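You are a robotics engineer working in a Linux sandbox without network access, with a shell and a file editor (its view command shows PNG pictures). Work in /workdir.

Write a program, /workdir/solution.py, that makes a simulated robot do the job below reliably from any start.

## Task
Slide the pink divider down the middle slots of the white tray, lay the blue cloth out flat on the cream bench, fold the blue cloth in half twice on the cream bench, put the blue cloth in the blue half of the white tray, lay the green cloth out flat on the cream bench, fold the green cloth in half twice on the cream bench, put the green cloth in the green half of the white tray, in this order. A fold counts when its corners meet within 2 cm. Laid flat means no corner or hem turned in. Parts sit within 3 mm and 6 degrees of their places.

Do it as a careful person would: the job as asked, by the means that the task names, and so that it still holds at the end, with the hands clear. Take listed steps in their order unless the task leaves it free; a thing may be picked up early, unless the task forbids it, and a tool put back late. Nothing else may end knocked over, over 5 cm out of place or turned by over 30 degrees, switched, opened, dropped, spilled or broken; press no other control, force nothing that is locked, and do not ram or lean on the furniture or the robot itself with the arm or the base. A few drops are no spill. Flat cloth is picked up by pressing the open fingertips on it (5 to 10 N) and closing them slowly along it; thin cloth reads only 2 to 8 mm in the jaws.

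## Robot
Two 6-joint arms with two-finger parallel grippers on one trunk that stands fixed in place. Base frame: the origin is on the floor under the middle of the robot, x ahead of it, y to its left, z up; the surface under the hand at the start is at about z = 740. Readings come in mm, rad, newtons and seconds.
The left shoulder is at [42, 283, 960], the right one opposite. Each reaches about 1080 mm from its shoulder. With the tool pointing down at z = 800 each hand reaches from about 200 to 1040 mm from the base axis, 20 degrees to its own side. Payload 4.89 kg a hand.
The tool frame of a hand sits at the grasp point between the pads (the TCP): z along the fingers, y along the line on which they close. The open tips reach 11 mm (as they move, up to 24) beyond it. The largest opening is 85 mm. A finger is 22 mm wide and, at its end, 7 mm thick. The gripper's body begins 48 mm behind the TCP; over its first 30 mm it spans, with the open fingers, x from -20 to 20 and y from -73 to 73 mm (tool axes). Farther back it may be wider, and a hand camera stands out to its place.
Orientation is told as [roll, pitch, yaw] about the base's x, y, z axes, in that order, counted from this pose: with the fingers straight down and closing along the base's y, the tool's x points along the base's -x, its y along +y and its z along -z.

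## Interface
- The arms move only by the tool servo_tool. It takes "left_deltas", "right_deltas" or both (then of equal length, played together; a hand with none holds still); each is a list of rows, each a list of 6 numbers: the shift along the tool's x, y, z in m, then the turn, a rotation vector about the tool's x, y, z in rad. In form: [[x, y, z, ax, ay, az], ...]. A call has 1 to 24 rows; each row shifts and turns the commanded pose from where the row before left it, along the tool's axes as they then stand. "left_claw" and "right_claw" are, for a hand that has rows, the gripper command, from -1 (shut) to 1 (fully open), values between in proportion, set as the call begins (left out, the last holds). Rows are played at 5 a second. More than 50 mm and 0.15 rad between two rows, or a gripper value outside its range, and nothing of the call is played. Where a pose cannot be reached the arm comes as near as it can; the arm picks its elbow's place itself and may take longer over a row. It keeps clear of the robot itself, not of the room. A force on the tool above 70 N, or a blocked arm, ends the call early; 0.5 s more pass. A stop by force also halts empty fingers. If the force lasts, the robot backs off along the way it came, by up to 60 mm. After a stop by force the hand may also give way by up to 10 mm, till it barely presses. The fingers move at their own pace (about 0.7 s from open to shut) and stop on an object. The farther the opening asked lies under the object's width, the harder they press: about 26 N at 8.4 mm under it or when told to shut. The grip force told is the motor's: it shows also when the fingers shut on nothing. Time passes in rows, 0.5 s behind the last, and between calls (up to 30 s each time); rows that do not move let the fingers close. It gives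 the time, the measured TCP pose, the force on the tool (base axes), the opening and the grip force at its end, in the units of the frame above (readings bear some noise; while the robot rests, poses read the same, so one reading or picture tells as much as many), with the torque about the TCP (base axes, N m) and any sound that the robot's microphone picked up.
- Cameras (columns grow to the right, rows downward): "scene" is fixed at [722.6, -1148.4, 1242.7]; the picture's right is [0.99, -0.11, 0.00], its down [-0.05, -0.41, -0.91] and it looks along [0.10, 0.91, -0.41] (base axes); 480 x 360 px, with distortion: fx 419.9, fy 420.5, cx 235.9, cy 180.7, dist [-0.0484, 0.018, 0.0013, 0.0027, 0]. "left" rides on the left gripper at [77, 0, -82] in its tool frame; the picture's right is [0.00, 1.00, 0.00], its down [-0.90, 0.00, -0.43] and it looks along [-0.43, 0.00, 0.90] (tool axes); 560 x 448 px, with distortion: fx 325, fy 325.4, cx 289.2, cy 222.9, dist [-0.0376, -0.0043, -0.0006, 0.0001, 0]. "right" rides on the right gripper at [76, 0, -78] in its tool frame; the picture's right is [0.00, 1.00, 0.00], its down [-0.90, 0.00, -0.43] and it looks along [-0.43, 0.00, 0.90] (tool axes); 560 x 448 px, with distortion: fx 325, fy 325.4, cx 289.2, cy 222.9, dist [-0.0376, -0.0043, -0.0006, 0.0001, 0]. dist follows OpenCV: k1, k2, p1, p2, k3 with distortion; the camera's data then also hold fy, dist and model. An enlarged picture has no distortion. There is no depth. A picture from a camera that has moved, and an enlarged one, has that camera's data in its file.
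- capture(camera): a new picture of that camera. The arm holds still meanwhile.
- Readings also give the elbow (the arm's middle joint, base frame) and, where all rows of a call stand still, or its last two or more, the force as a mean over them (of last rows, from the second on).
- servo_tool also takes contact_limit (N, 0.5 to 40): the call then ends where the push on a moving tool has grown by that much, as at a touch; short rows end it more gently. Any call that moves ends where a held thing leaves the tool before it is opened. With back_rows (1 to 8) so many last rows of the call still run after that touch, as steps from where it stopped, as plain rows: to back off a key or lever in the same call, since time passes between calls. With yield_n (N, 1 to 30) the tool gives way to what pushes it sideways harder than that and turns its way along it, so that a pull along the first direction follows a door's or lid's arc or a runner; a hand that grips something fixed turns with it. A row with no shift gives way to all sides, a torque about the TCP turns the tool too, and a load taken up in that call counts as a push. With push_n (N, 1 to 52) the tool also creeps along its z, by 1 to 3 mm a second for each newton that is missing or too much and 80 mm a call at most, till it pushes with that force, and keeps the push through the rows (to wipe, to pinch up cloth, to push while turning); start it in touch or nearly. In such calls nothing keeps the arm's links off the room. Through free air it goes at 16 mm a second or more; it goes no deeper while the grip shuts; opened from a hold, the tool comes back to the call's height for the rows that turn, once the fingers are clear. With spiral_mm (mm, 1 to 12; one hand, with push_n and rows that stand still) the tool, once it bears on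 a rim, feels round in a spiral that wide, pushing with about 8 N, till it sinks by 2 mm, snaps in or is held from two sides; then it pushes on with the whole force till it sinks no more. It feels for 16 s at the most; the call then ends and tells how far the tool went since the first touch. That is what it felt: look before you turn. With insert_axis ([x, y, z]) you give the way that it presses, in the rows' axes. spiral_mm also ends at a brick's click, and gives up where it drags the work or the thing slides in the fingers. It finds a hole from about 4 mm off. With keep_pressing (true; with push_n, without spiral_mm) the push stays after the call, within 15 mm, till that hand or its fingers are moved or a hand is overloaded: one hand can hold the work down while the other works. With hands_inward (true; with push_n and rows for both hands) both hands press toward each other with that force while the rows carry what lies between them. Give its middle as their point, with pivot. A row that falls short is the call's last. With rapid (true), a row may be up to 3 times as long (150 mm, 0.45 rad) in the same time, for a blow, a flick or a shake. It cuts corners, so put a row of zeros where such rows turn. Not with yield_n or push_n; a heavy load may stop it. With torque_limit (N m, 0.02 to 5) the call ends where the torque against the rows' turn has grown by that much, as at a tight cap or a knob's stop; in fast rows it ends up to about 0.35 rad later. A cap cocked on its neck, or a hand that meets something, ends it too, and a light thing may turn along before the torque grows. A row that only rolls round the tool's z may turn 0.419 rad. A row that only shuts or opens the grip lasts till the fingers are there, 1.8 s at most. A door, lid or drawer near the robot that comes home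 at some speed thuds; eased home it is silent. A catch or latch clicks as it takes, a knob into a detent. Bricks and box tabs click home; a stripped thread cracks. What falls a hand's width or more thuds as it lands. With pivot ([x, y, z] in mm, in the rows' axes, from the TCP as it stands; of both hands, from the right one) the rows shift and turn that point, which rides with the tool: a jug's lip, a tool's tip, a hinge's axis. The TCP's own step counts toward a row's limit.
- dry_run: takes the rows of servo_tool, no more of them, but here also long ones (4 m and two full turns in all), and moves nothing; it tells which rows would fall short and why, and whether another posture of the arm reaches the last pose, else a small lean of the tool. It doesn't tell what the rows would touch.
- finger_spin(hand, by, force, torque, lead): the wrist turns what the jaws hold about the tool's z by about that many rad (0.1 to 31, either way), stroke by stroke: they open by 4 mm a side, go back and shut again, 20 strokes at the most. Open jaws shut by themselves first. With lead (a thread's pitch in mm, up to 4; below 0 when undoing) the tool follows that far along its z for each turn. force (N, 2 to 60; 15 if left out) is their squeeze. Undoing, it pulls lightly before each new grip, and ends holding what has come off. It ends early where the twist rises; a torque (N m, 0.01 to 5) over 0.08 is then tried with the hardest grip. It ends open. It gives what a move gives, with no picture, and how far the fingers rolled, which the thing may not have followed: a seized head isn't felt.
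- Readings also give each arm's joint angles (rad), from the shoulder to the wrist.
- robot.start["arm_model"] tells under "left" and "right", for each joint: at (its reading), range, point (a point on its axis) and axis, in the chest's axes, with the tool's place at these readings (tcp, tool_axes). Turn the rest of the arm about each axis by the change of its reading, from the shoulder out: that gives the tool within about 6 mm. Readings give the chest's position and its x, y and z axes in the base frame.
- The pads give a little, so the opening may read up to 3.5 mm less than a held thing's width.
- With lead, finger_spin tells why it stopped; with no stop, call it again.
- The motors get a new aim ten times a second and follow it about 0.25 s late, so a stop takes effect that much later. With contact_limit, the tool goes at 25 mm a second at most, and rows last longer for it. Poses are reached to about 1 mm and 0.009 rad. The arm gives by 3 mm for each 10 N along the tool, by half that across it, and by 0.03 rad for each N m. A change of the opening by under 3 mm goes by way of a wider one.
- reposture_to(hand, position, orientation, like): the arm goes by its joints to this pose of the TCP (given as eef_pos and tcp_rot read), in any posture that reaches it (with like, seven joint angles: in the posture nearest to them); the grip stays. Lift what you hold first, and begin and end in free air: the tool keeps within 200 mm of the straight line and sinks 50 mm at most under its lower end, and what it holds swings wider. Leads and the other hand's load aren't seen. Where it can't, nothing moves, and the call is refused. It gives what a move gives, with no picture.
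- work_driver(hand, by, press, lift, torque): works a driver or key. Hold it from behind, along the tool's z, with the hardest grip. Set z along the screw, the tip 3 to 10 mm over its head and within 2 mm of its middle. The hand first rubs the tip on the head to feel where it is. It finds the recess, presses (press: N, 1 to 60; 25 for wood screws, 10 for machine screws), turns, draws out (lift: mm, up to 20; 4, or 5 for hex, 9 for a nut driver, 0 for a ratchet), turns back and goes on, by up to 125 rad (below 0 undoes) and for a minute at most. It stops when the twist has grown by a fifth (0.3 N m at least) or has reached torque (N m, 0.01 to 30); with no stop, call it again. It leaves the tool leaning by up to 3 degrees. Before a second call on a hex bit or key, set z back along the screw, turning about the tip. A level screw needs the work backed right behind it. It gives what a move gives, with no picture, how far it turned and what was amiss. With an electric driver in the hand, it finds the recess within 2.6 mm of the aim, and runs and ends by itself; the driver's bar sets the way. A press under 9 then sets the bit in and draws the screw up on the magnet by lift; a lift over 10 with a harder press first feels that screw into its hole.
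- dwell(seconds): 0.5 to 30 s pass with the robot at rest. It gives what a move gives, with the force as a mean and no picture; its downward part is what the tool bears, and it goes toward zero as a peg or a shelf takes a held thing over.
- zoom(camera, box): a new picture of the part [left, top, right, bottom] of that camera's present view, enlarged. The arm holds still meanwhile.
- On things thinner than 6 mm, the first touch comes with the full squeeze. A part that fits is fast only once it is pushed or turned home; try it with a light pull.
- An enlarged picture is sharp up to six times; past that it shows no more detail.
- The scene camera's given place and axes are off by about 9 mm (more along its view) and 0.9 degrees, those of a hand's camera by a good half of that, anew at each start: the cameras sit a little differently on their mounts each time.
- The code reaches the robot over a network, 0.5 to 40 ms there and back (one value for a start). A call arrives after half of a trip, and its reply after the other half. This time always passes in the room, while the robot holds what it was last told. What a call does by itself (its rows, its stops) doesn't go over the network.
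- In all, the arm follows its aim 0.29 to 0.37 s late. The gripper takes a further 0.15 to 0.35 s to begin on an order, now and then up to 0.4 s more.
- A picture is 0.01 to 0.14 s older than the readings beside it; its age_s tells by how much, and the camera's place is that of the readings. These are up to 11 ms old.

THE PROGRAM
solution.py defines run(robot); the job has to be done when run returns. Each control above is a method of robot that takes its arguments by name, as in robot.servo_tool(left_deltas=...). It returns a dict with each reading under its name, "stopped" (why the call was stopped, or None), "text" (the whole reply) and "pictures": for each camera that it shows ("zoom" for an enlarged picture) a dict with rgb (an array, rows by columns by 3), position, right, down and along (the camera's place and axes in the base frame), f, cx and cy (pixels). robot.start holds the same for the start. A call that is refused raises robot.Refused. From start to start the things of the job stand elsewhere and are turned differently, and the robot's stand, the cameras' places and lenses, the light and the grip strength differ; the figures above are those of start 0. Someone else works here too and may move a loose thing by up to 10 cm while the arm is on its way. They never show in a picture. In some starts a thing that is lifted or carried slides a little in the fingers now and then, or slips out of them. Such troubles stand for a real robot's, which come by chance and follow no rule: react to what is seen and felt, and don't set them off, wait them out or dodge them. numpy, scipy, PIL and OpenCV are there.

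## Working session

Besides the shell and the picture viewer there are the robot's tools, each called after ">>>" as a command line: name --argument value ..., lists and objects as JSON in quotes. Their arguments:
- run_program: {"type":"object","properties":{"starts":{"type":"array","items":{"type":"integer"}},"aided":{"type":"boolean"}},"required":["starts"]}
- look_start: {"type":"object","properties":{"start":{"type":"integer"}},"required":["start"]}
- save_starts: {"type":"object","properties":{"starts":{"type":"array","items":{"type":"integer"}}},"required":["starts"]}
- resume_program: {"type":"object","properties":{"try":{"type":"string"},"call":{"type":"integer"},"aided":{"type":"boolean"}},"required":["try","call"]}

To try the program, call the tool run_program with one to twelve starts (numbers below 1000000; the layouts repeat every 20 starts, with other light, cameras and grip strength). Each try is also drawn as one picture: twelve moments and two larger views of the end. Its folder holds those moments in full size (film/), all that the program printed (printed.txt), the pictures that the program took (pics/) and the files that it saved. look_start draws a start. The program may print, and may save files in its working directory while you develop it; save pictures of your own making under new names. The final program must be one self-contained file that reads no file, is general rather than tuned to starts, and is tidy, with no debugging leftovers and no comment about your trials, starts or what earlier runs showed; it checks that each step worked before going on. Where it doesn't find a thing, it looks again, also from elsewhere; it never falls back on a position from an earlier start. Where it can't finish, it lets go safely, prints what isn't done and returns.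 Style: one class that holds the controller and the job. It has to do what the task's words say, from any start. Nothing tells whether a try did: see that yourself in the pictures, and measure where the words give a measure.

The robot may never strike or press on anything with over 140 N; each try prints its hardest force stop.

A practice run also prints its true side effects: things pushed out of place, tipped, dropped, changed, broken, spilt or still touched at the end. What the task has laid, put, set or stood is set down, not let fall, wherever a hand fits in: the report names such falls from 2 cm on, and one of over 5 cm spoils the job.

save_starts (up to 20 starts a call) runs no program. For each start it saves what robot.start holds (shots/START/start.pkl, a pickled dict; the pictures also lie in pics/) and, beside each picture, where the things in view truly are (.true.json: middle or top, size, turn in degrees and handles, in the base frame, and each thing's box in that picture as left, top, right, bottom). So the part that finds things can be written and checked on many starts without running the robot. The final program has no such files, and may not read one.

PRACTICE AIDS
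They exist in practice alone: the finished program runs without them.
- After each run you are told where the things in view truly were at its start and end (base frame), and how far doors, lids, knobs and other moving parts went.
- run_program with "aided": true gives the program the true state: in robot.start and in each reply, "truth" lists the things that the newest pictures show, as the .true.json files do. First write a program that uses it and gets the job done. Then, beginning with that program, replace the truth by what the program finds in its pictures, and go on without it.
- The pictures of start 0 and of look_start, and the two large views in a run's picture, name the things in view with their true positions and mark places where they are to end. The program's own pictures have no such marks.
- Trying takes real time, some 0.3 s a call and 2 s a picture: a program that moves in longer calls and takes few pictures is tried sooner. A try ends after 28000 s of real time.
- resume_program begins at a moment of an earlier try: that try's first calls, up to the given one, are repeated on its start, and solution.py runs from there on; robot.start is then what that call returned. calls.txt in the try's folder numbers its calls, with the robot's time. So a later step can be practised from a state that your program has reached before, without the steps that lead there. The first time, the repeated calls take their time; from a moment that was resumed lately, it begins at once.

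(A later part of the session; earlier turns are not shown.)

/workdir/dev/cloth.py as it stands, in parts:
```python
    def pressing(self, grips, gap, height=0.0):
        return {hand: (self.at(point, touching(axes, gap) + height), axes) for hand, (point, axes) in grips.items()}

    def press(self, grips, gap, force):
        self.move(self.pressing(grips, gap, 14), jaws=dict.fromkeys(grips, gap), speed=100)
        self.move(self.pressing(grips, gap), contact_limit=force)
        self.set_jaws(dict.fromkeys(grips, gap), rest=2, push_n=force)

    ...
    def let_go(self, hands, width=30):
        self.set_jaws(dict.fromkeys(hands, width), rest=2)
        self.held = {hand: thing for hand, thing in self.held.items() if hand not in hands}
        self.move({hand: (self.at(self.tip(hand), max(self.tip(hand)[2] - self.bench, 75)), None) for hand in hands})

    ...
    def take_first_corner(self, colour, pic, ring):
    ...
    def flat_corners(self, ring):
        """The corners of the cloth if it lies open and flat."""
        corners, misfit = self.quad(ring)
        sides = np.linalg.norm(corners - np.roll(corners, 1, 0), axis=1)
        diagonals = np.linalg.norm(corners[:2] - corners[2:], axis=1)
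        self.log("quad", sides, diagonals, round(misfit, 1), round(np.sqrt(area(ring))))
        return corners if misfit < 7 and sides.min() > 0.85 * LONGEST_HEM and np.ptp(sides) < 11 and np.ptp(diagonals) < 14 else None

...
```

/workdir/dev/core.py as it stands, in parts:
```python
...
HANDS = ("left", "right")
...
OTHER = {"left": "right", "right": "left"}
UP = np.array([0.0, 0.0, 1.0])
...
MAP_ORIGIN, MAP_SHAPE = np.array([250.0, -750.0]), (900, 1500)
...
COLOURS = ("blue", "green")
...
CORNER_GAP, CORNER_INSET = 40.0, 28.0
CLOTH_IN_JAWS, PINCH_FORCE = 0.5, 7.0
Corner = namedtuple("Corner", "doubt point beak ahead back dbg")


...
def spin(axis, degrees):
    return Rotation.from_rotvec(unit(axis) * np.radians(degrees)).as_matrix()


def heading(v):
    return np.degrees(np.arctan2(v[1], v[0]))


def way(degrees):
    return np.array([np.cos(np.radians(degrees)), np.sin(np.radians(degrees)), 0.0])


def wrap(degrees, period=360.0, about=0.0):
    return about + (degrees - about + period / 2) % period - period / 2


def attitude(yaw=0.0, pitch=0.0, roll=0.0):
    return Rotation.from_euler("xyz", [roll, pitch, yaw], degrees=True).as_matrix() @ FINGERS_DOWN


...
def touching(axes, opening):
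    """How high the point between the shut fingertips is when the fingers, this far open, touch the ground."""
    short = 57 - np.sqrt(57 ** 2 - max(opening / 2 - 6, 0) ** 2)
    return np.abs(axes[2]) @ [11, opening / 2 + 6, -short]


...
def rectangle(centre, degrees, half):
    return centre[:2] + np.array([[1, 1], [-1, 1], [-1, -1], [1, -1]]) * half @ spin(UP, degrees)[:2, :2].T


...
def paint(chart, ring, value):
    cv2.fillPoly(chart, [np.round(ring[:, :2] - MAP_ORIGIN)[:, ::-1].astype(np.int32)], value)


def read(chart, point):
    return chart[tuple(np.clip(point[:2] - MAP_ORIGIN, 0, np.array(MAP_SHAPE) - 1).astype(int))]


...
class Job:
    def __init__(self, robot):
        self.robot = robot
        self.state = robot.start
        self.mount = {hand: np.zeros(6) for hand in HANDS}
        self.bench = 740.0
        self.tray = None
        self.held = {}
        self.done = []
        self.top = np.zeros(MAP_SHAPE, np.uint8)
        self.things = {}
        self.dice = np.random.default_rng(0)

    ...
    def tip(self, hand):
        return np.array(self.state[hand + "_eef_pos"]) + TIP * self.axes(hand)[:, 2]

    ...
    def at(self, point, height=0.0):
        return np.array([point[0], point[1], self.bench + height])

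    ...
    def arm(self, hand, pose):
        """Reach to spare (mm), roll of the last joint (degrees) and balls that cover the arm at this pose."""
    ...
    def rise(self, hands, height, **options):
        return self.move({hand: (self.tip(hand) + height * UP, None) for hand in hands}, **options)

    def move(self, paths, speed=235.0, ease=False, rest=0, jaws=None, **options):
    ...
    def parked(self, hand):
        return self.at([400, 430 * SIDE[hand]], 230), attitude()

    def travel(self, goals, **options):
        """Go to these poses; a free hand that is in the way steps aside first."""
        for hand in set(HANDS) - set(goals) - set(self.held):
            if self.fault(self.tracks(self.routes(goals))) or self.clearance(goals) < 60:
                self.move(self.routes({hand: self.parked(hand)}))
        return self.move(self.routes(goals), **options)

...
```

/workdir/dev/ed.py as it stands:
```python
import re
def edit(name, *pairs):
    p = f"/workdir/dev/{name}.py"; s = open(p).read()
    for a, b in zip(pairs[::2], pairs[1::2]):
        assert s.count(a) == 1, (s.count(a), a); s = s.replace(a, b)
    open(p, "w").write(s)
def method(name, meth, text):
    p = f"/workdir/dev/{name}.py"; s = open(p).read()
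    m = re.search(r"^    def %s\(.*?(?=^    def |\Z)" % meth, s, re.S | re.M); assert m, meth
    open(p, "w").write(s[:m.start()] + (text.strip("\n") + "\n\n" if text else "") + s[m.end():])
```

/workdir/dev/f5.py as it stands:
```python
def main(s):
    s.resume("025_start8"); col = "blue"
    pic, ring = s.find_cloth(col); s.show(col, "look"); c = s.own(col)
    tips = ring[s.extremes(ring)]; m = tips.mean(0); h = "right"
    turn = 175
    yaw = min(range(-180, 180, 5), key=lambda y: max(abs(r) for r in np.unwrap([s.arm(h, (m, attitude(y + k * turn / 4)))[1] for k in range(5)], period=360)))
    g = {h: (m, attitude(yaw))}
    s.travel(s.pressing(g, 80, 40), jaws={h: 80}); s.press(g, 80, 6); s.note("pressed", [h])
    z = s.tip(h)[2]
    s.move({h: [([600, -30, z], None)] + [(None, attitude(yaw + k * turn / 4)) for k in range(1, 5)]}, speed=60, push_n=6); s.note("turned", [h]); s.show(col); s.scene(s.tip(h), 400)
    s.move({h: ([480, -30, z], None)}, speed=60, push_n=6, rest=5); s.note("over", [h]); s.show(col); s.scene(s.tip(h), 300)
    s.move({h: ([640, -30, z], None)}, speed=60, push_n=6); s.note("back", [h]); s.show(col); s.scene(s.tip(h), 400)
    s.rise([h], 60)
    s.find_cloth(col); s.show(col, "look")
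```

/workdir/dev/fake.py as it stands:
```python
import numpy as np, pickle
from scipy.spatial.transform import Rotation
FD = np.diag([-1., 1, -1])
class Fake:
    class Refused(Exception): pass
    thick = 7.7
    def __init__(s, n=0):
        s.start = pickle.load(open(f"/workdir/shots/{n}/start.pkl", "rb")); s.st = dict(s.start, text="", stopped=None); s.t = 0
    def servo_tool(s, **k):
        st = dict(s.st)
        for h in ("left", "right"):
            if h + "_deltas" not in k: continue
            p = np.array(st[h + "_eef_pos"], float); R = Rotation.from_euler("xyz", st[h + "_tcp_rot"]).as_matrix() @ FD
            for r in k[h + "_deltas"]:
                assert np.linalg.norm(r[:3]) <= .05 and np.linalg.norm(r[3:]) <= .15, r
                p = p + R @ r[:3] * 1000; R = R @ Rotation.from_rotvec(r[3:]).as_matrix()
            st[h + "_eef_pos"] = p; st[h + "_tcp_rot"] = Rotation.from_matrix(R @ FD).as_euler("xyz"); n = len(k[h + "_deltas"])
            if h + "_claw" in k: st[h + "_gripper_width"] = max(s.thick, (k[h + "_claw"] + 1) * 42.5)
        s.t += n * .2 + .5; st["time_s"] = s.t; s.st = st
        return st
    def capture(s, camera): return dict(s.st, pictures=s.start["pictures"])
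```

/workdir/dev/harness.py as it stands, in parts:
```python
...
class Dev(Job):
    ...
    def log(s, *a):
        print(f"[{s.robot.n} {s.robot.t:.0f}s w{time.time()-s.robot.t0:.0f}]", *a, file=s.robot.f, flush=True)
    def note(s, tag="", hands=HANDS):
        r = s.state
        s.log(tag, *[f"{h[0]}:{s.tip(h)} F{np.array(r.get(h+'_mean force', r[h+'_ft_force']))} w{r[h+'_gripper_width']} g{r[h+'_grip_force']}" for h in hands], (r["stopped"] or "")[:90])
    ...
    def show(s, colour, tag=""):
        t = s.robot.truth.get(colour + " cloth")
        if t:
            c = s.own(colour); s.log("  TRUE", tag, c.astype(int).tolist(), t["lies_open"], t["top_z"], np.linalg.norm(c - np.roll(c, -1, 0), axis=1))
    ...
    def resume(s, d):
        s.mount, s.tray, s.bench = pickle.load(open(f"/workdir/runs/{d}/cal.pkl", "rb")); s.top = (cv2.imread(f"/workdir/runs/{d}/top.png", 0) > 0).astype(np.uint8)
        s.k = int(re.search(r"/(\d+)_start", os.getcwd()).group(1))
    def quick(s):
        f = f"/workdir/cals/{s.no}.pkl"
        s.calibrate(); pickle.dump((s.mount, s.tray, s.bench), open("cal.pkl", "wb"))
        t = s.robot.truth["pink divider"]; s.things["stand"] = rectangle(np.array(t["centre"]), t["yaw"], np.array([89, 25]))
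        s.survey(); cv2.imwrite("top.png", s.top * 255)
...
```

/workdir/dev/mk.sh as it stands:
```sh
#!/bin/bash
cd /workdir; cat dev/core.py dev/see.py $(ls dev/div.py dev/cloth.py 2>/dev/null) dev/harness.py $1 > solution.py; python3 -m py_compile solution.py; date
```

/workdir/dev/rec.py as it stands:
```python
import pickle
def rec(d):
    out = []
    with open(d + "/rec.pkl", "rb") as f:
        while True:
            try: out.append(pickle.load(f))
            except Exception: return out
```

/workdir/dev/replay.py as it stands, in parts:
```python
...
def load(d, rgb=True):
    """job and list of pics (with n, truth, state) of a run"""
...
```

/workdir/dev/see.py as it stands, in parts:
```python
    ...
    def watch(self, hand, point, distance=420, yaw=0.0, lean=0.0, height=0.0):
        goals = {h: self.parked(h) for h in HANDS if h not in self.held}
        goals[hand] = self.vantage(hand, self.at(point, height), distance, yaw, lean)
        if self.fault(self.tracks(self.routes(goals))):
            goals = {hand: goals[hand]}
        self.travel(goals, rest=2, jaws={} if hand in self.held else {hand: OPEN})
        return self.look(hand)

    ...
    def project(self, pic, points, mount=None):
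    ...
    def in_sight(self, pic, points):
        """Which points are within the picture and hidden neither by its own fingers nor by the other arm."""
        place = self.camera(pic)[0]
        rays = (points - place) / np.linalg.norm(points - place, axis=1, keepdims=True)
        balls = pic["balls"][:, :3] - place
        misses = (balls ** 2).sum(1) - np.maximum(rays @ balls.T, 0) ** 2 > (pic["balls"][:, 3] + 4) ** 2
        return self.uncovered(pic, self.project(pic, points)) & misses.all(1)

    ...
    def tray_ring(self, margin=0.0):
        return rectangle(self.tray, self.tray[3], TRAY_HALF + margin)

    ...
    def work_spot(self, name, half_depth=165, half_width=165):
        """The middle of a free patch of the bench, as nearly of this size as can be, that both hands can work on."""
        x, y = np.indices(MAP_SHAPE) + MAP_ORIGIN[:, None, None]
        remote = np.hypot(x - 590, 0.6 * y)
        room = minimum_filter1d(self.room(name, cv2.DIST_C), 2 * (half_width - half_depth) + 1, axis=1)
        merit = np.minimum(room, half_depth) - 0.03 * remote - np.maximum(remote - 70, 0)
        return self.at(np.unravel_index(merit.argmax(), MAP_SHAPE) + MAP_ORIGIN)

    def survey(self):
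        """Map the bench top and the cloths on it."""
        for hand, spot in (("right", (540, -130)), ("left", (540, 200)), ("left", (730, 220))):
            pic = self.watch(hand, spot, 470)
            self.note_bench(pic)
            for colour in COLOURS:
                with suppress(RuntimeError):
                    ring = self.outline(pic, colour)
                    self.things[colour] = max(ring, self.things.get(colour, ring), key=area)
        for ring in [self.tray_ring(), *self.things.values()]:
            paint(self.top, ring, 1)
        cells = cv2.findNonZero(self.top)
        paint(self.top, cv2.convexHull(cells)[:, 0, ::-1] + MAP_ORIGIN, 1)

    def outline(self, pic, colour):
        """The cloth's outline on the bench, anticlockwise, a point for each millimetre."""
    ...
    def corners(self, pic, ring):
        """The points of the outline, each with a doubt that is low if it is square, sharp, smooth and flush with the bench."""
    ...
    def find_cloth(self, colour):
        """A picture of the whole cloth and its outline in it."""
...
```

View /workdir/view/s.png

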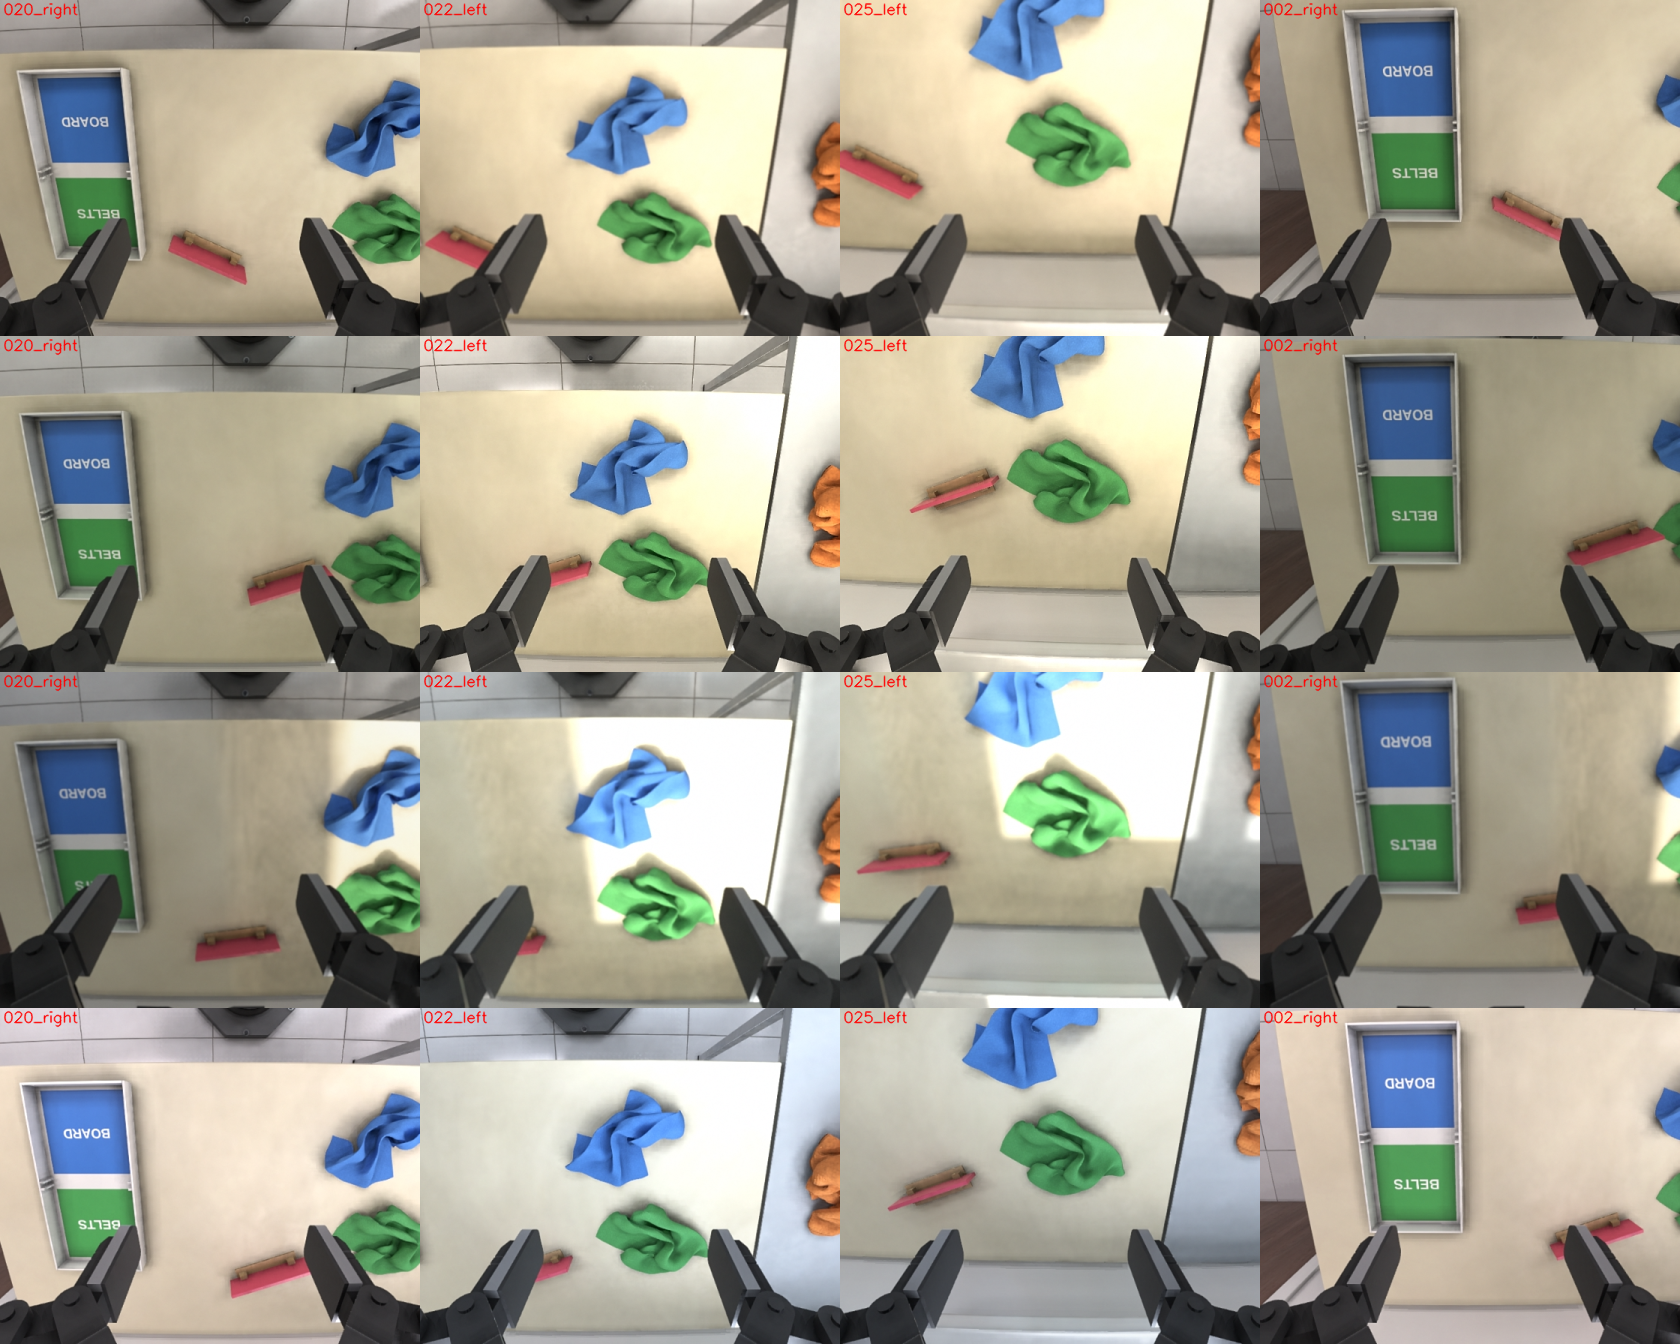

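```bash
cd /workdir/dev; cp -r /workdir/dev /workdir/old/dev_$(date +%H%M); python3 - <<'E'
from ed import *
method("see", "note_bench", '''
    def find_edge(self, pics):
        """A point on the bench's front edge and the way inward: the step from floor to bench on which the pictures agree."""
        def contrast(offsets, turn):
            points = self.at([0, 0]) + offsets[:, None, None] * way(turn) + np.arange(-500, 500, 10)[:, None] * way(turn + 90)
            points, total = points.reshape(-1, 3), 0
            for pic, red in zip(pics, reds):
                steps = [map_coordinates(red, self.project(pic, points + side * way(turn)).T[::-1], order=1) for side in (-10, -3, 3, 10)]
                total += np.clip(np.minimum(steps[2] - steps[1], steps[3] - steps[0]), -0.1, 0.3) * self.in_sight(pic, points)
            return total.reshape(len(offsets), -1).sum(1)

        reds = [np.log(cv2.GaussianBlur(pic["rgb"][..., 0].astype(np.float32), (0, 0), 1.0) + 4) for pic in pics]
        lines = []
        for turn in np.arange(-15, 15.1, 0.5):
            offsets = np.arange(300, (self.tray_ring() @ way(turn)[:2]).min() - 3, 2.0)
            lines.append(max(zip(contrast(offsets, turn), offsets)) + (turn,))
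        _, offset, turn = max(lines)
        self.dbg = sorted(lines)[::-1]
        return self.at(offset * way(turn)), way(turn)
''')
E
cd ..; dev/mk.sh dev/f5.py; cat > dev/t8.py <<'E'
import sys, time, os; sys.path.insert(0, '/workdir/dev')
from replay import *
seen = set()
for d in sorted(glob.glob("/workdir/runs/0*"))[::-1]:
    n = d.split("start")[1]
    if n in seen or not os.path.exists(d + "/cal.pkl"): continue
    seen.add(n); j, pics = load(d); t = time.time()
    e = j.find_edge([pics[0]] + pics[7:9]); far = [l for l in j.dbg if abs(l[1] - 458) > 15]
    print(d[-12:], len(pics), e[0], round(S.heading(e[1]), 1), np.array(j.dbg[0]), np.array(far[0]) if far else "", round(time.time() - t, 1))
E
python3 dev/t8.py
```

```text
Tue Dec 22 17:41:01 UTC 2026
s/025_start9 35 [454.    0.  739.1] 0.0 [ 31.3 454.    0. ] [  6.7 442.   -3.5] 0.6
s/025_start8 29 [454.    0.  739.8] 0.0 [ 29.7 454.    0. ] [  7.1 442.   -3.5] 0.5
s/025_start7 41 [454.    0.  739.5] 0.0 [ 38.2 454.    0. ] [  4.8 438.   -4.5] 0.5
s/025_start6 28 [456.    0.  740.7] 0.0 [ 25.9 456.    0. ] [  3.9 386.  -11. ] 0.6
s/025_start4 27 [454.    0.  739.8] 0.0 [ 41. 454.   0.] [  4.9 434.   -5. ] 0.5
s/025_start2 36 [454.    0.  739.2] 0.0 [ 24.6 454.    0. ] [  4.1 430.   -7. ] 0.6
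s/025_start1 18 [454.    0.  739.4] 0.0 [ 19.7 454.    0. ] [  5.2 442.   -3.5] 0.5
s/025_start0 29 [454.    0.  740.6] 0.0 [ 41. 454.   0.] [  5.4 382.  -15. ] 0.5
s/024_start5 32 [454.    0.  740.2] 0.0 [ 37.3 454.    0. ] [  3.3 434.   -5. ] 0.6
s/024_start3 23 [454.    0.  739.8] 0.0 [ 32.2 454.    0. ] [  6. 442.  -4.] 0.5
021_start123 17 [475.7 -16.6 740.3] -2.0 [  0.1 476.   -2. ] [  0.1 476.   -2. ] 0.5
021_start119 32 [483.9  -8.4 740.1] -1.0 [ 10.2 484.   -1. ] [ 10.2 484.   -1. ] 0.5
021_start117 23 [480.   -4.2 740. ] -0.5 [  8.2 480.   -0.5] [  8.2 480.   -0.5] 0.6
021_start114 22 [481.9  -8.4 741. ] -1.0 [  7.7 482.   -1. ] [  7.7 482.   -1. ] 0.5
021_start110 17 [480.   -4.2 739.9] -0.5 [ 10.8 480.   -0.5] [ 10.8 480.   -0.5] 0.5
021_start108 49 [461.7  16.1 740.6] 2.0 [  2.2 462.    2. ] [  0.8 440.   -9. ] 0.5
021_start102 24 [476.    0.  740.8] 0.0 [  6.7 476.    0. ] [  6.7 476.    0. ] 0.5
021_start101 45 [460.    0.  740.6] 0.0 [  0.4 460.    0. ] [  0.2 438.   -9.5] 0.5
/020_start15 12 [479.3 -25.1 741.1] -3.0 [  0.3 480.   -3. ] [  0.3 480.   -3. ] 0.5
/020_start14 12 [480.   -4.2 740.2] -0.5 [ 10.6 480.   -0.5] [ 10.6 480.   -0.5] 0.5
/020_start13 12 [455.9  -8.  741.1] -1.0 [  3.1 456.   -1. ] [  1.3 442.   -7.5] 0.5
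/020_start12 12 [460.    0.  740.8] 0.0 [  0.2 460.    0. ] [  0.1 432.  -11.5] 0.5
/020_start11 12 [474.    4.1 741.1] 0.5 [  1.7 474.    0.5] [  1.7 474.    0.5] 0.6
/020_start10 31 [455.9  -8.  740.3] -1.0 [  0.2 456.   -1. ] [  0.1 440.   -8.5] 0.5
```

```bash
cd /workdir/dev; python3 - <<'E'
from ed import *
edit("see", "        self.dbg = sorted(lines)[::-1]\n", "", "np.arange(-15, 15.1, 0.5)", "np.arange(-20, 20.1, 0.5)")
method("see", "survey", '''
    def survey(self):
        """Map the cloths, the bench's front edge and as much of its top as the things on it show to be there."""
        pics = [self.watch(hand, spot, 470) for hand, spot in (("right", (620, -130)), ("right", (540, -130)), ("left", (540, 200)), ("left", (730, 220)))]
        for pic, colour in product(pics, COLOURS):
            with suppress(RuntimeError):
                ring = self.outline(pic, colour)
                self.things[colour] = max(ring, self.things.get(colour, ring), key=area)
        self.edge, self.inward = self.find_edge(pics)
        along = np.cross(UP, self.inward)
        runs = np.concatenate([ring[:, :2] @ along[:2] for ring in (self.tray_ring(), *self.things.values())])
        ends = self.edge + np.outer([runs.min() - 30, runs.max() + 30], along)
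        paint(self.top, np.vstack([ends, ends[::-1] + 500 * self.inward]), 1)
''')
edit("core", "        self.tray = None\n", "        self.tray = self.edge = self.inward = None\n")
edit("harness", '''        s.k = int(''', '''        s.edge, s.inward = s.at([454, 0]), way(0); s.top[:204] = 0
        s.k = int(''')
E
cat > flat.py <<'E'
    def pin(self, ring, outward, inset=12):
        """The grip and gap with which the fingertips press on the cloth as far as can be from its outward side."""
        chart = np.zeros(MAP_SHAPE, np.uint8)
        paint(chart, ring, 1)
        depth = cv2.distanceTransform(chart * self.top, cv2.DIST_L2, 5)
        cells = np.argwhere(depth > inset)
        across = np.cross(UP, outward)[:2]
        choices = []
        for gap in (0, 30, 60):
            on_cloth = np.all([map_coordinates(depth, (cells + side * (gap / 2 + 3) * across).T, order=0) > inset for side in (1, -1)], 0)
            merit = 0.6 * gap - cells @ outward[:2] - 0.006 * ((cells - cells.mean(0)) @ across) ** 2 - 1e3 * ~on_cloth
            choices.append((merit.max(), gap, merit.argmax()))
        _, gap, best = max(choices)
        return self.at(cells[best] + MAP_ORIGIN), gap

    def sliding(self, point, yaw, pivot, path):
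        """The hand and its poses that press at this point and take the cloth's pivot through these places and turns."""
        marks = [np.r_[pivot, 0]] + [np.r_[place, turn] for place, turn in path]
        steps = np.vstack([np.linspace(a, b, 1 + int(abs(b[3] - a[3]) // 10), endpoint=False) for a, b in zip(marks, marks[1:])] + marks[-1:])
        choices = []
        for hand, flip in product(HANDS, (0, 180)):
            poses = [(step[:3] + spin(UP, step[3]) @ (point - pivot), attitude(yaw + flip + step[3])) for step in steps]
            margins, rolls = np.array([self.arm(hand, pose)[:2] for pose in poses]).T
            choices.append((min(margins.min() - 10, 165 - np.abs(np.unwrap(rolls, period=360)).max()), hand, poses))
        spare, hand, poses = max(choices, key=lambda choice: choice[0])
        if spare < 0:
            raise RuntimeError("the cloth cannot be slid there")
        return hand, poses

    def slide(self, gap, hand, poses):
        self.travel({OTHER[hand]: self.parked(OTHER[hand]), **self.pressing({hand: poses[0]}, gap, 60)}, jaws={hand: gap})
        self.press({hand: poses[0]}, gap, SLIDE_FORCE)
        self.note(f"pressed {gap} {self.tip(hand)[2] - self.bench - touching(poses[0][1], gap):.1f}", [hand])
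        sunk = self.tip(hand)[2] - self.bench
        self.move({hand: [(self.at(point, sunk), axes) for point, axes in poses[1:]]}, speed=SLIDE_SPEED, push_n=SLIDE_FORCE)
        self.note("slid", [hand])
        self.rise([hand], 70)

    def drape(self, colour, ring, outward):
        """Pin one side of the cloth, slide the rest over the bench's edge so that its folds drop open, and draw it back."""
        point, gap = self.pin(ring, outward)
        middle, spot = (ring.min(0) + ring.max(0)) / 2, self.work_spot(colour, 190, 190)
        turn = wrap(heading(-self.inward) - heading(outward))
        pinned = spot + spin(UP, turn) @ (point - middle)
        depth = (pinned - self.edge) @ self.inward
        room = self.room(colour)
        back = next((d for d in range(200, 340, 5) if read(room, pinned + (d - depth) * self.inward) < 60), 340)
        self.log("drape", round(heading(outward)), "spot", spot[:2], "back", back)
        self.slide(gap, *self.sliding(point, heading(outward), middle, [(spot, 0), (spot, turn), (spot + (30 - depth) * self.inward, turn), (spot + (back - depth) * self.inward, turn)]))

E
sed -i 's#dev/div.py dev/cloth.py#dev/div.py dev/cloth.py dev/flat.py dev/fold.py#' mk.sh
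cat >> core.py <<'E'

E
python3 - <<'E'
from ed import *
edit("core", "CLOTH_IN_JAWS, PINCH_FORCE = 0.5, 7.0\n", "CLOTH_IN_JAWS, PINCH_FORCE = 0.5, 7.0\nSLIDE_FORCE, SLIDE_SPEED = 7.0, 100.0\n")
E
cat > f4.py <<'E'
def main(s):
    s.quick(); k = s.no
    s.dice = np.random.default_rng(k)
    col = s.col = "blue" if k < 6 else "green"; v = k % 6
    if col == "green":
        s.log("*green")
        pic, ring = s.find_cloth("blue"); m = (ring.min(0) + ring.max(0)) / 2
        s.slide(60, *s.sliding(m, 0, m, [(s.at([560, 400]), 90)])); del s.things["blue"]; s.top[:, 750 + 280:] = 0
    if v in (0, 1):
        pic, ring = s.find_cloth(col); s.show(col, "look")
        s.take_first_corner(col, pic, ring); s.let_go(list(s.held))
    for i in range(8):
        pic, ring = s.find_cloth(col); s.show(col, "look")
        if s.flat_corners(ring) is not None: break
        box = cv2.minAreaRect(ring[:, :2].astype(np.float32))
        if v in (0, 1): aim = 180 if i == 0 else (0, 90)[(i + 1) % 2]
        elif v == 2: aim = heading(-s.corners(pic, ring)[0].beak) if i == 0 else (0, 90)[i % 2]
        elif v == 3: aim = 180 if i == 0 else 90
        elif v == 4: aim = 180 if i == 0 else (0, 90)[(i + 1) % 2]
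        elif v == 5: aim = heading(s.corners(pic, ring)[0].ahead) if i == 0 else -90
        if i or v < 2: aim = wrap(box[2], 90, aim) if v != 1 else aim
        try: s.drape(col, ring, way(aim))
        except RuntimeError as e: s.log("TROUBLE", repr(e))
    else:
        s.flat_corners(s.find_cloth(col)[1]); s.show(col, "look")
E
cd ..; dev/mk.sh dev/f4.py; cat > dev/t9.py <<'E'
import sys, time, os; sys.path.insert(0, '/workdir/dev')
from replay import *
from fake import Fake
os.chdir("/tmp")
j0, pics = load("/workdir/runs/025_start6")
j = S.Dev(Fake(6)); j.mount, j.tray, j.bench = j0.mount, j0.tray, j0.bench; j.log = print; j.note = lambda *a: None
it = iter([pics[0]] + pics[7:10]); w = j.watch; j.watch = lambda *a: next(it); j.things["stand"] = S.rectangle(np.array([834, 20]), -71, np.array([89, 25])); j.survey(); j.watch = w
for col in S.COLOURS:
    for a in range(0, 360, 45):
        t = j.robot.t
        try: j.drape(col, j.things[col], S.way(a))
        except RuntimeError as e: print(e)
        print(round(j.robot.t - t))
    ring = j.things[col]; m = (ring.min(0) + ring.max(0)) / 2
    if col == "blue": j.slide(60, *j.sliding(m, 0, m, [(j.at([560, 400]), 90)]))
    del j.things[col]
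E
python3 dev/t9.py
```

```text
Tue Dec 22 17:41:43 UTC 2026Traceback (most recent call last):
  File "/workdir/dev/t9.py", line 7, in <module>
    it = iter([pics[0]] + pics[7:10]); w = j.watch; j.watch = lambda *a: next(it); j.things["stand"] = S.rectangle(np.array([834, 20]), -71, np.array([89, 25])); j.survey(); j.watch = w
                                                                                                                                                                  ~~~~~~~~^^
  File "/workdir/solution.py", line 483, in survey
    self.edge, self.inward = self.find_edge(pics)
                             ~~~~~~~~~~~~~~^^^^^^
  File "/workdir/solution.py", line 457, in find_edge
    lines.append(max(zip(contrast(offsets, turn), offsets)) + (turn,))
                         ~~~~~~~~^^^^^^^^^^^^^^^
  File "/workdir/solution.py", line 451, in contrast
    return total.reshape(len(offsets), -1).sum(1)
           ~~~~~~~~~~~~~^^^^^^^^^^^^^^^^^^
ValueError: cannot reshape array of size 0 into shape (0,newaxis)
```

```bash
cd /workdir/dev; python3 - <<'E'
from ed import *
method("see", "find_edge", '''
    def find_edge(self, pics):
        """A point on the bench's front edge and the way inward: the step from floor to bench on which the pictures agree."""
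        reds = [np.log(cv2.GaussianBlur(pic["rgb"][..., 0].astype(np.float32), (0, 0), 1.0) + 4) for pic in pics]
        offsets, runs = np.arange(280, 700, 2.0), np.arange(-500, 500, 10)
        lines = []
        for turn in np.arange(-20, 20.1, 0.5):
            points = (self.at([0, 0]) + offsets[:, None, None] * way(turn) + runs[:, None] * way(turn + 90)).reshape(-1, 3)
            votes = np.zeros(len(points))
            for pic, red in zip(pics, reds):
                a, b, c, d = (map_coordinates(red, self.project(pic, points + side * way(turn)).T[::-1], order=1) for side in (-10, -3, 3, 10))
                votes += np.clip(np.minimum(c - b, d - a), -0.1, 0.3) * self.in_sight(pic, points)
            votes = votes.reshape(len(offsets), -1).sum(1) * (offsets < (self.tray_ring() @ way(turn)[:2]).min() - 5)
            lines.append((votes.max(), offsets[votes.argmax()], turn))
        _, offset, turn = max(lines)
        return self.at(offset * way(turn)), way(turn)
''')
E
cd ..; dev/mk.sh dev/f4.py; time python3 dev/t9.py
```

```text
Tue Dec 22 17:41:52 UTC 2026
drape 0 spot [623. -99.] back 340
23
drape 45 spot [623. -99.] back 325
20
drape 90 spot [623. -99.] back 320
18
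drape 135 spot [623. -99.] back 340
17
drape 180 spot [623. -99.] back 340
15
drape -135 spot [623. -99.] back 340
16
drape -90 spot [623. -99.] back 325
18
drape -45 spot [623. -99.] back 340
20
drape 0 spot [623. -99.] back 330
21
drape 45 spot [623. -99.] back 330
19
drape 90 spot [623. -99.] back 340
20
drape 135 spot [623. -99.] back 340
17
drape 180 spot [623. -99.] back 335
16
drape -135 spot [623. -99.] back 325
18
drape -90 spot [623. -99.] back 340
20
drape -45 spot [623. -99.] back 335
21
real	0m5.629s
user	0m7.985s
sys	0m0.370s
```

```bash
cd /workdir; sed -i 's/del s.things\["blue"\]; s.top\[:, 750 + 280:\] = 0/s.things["blue"] = rectangle(np.array([560, 400]), 0, np.array([115, 90]))/' dev/f4.py; dev/mk.sh dev/f4.py
```

```text
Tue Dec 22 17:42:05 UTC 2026
```

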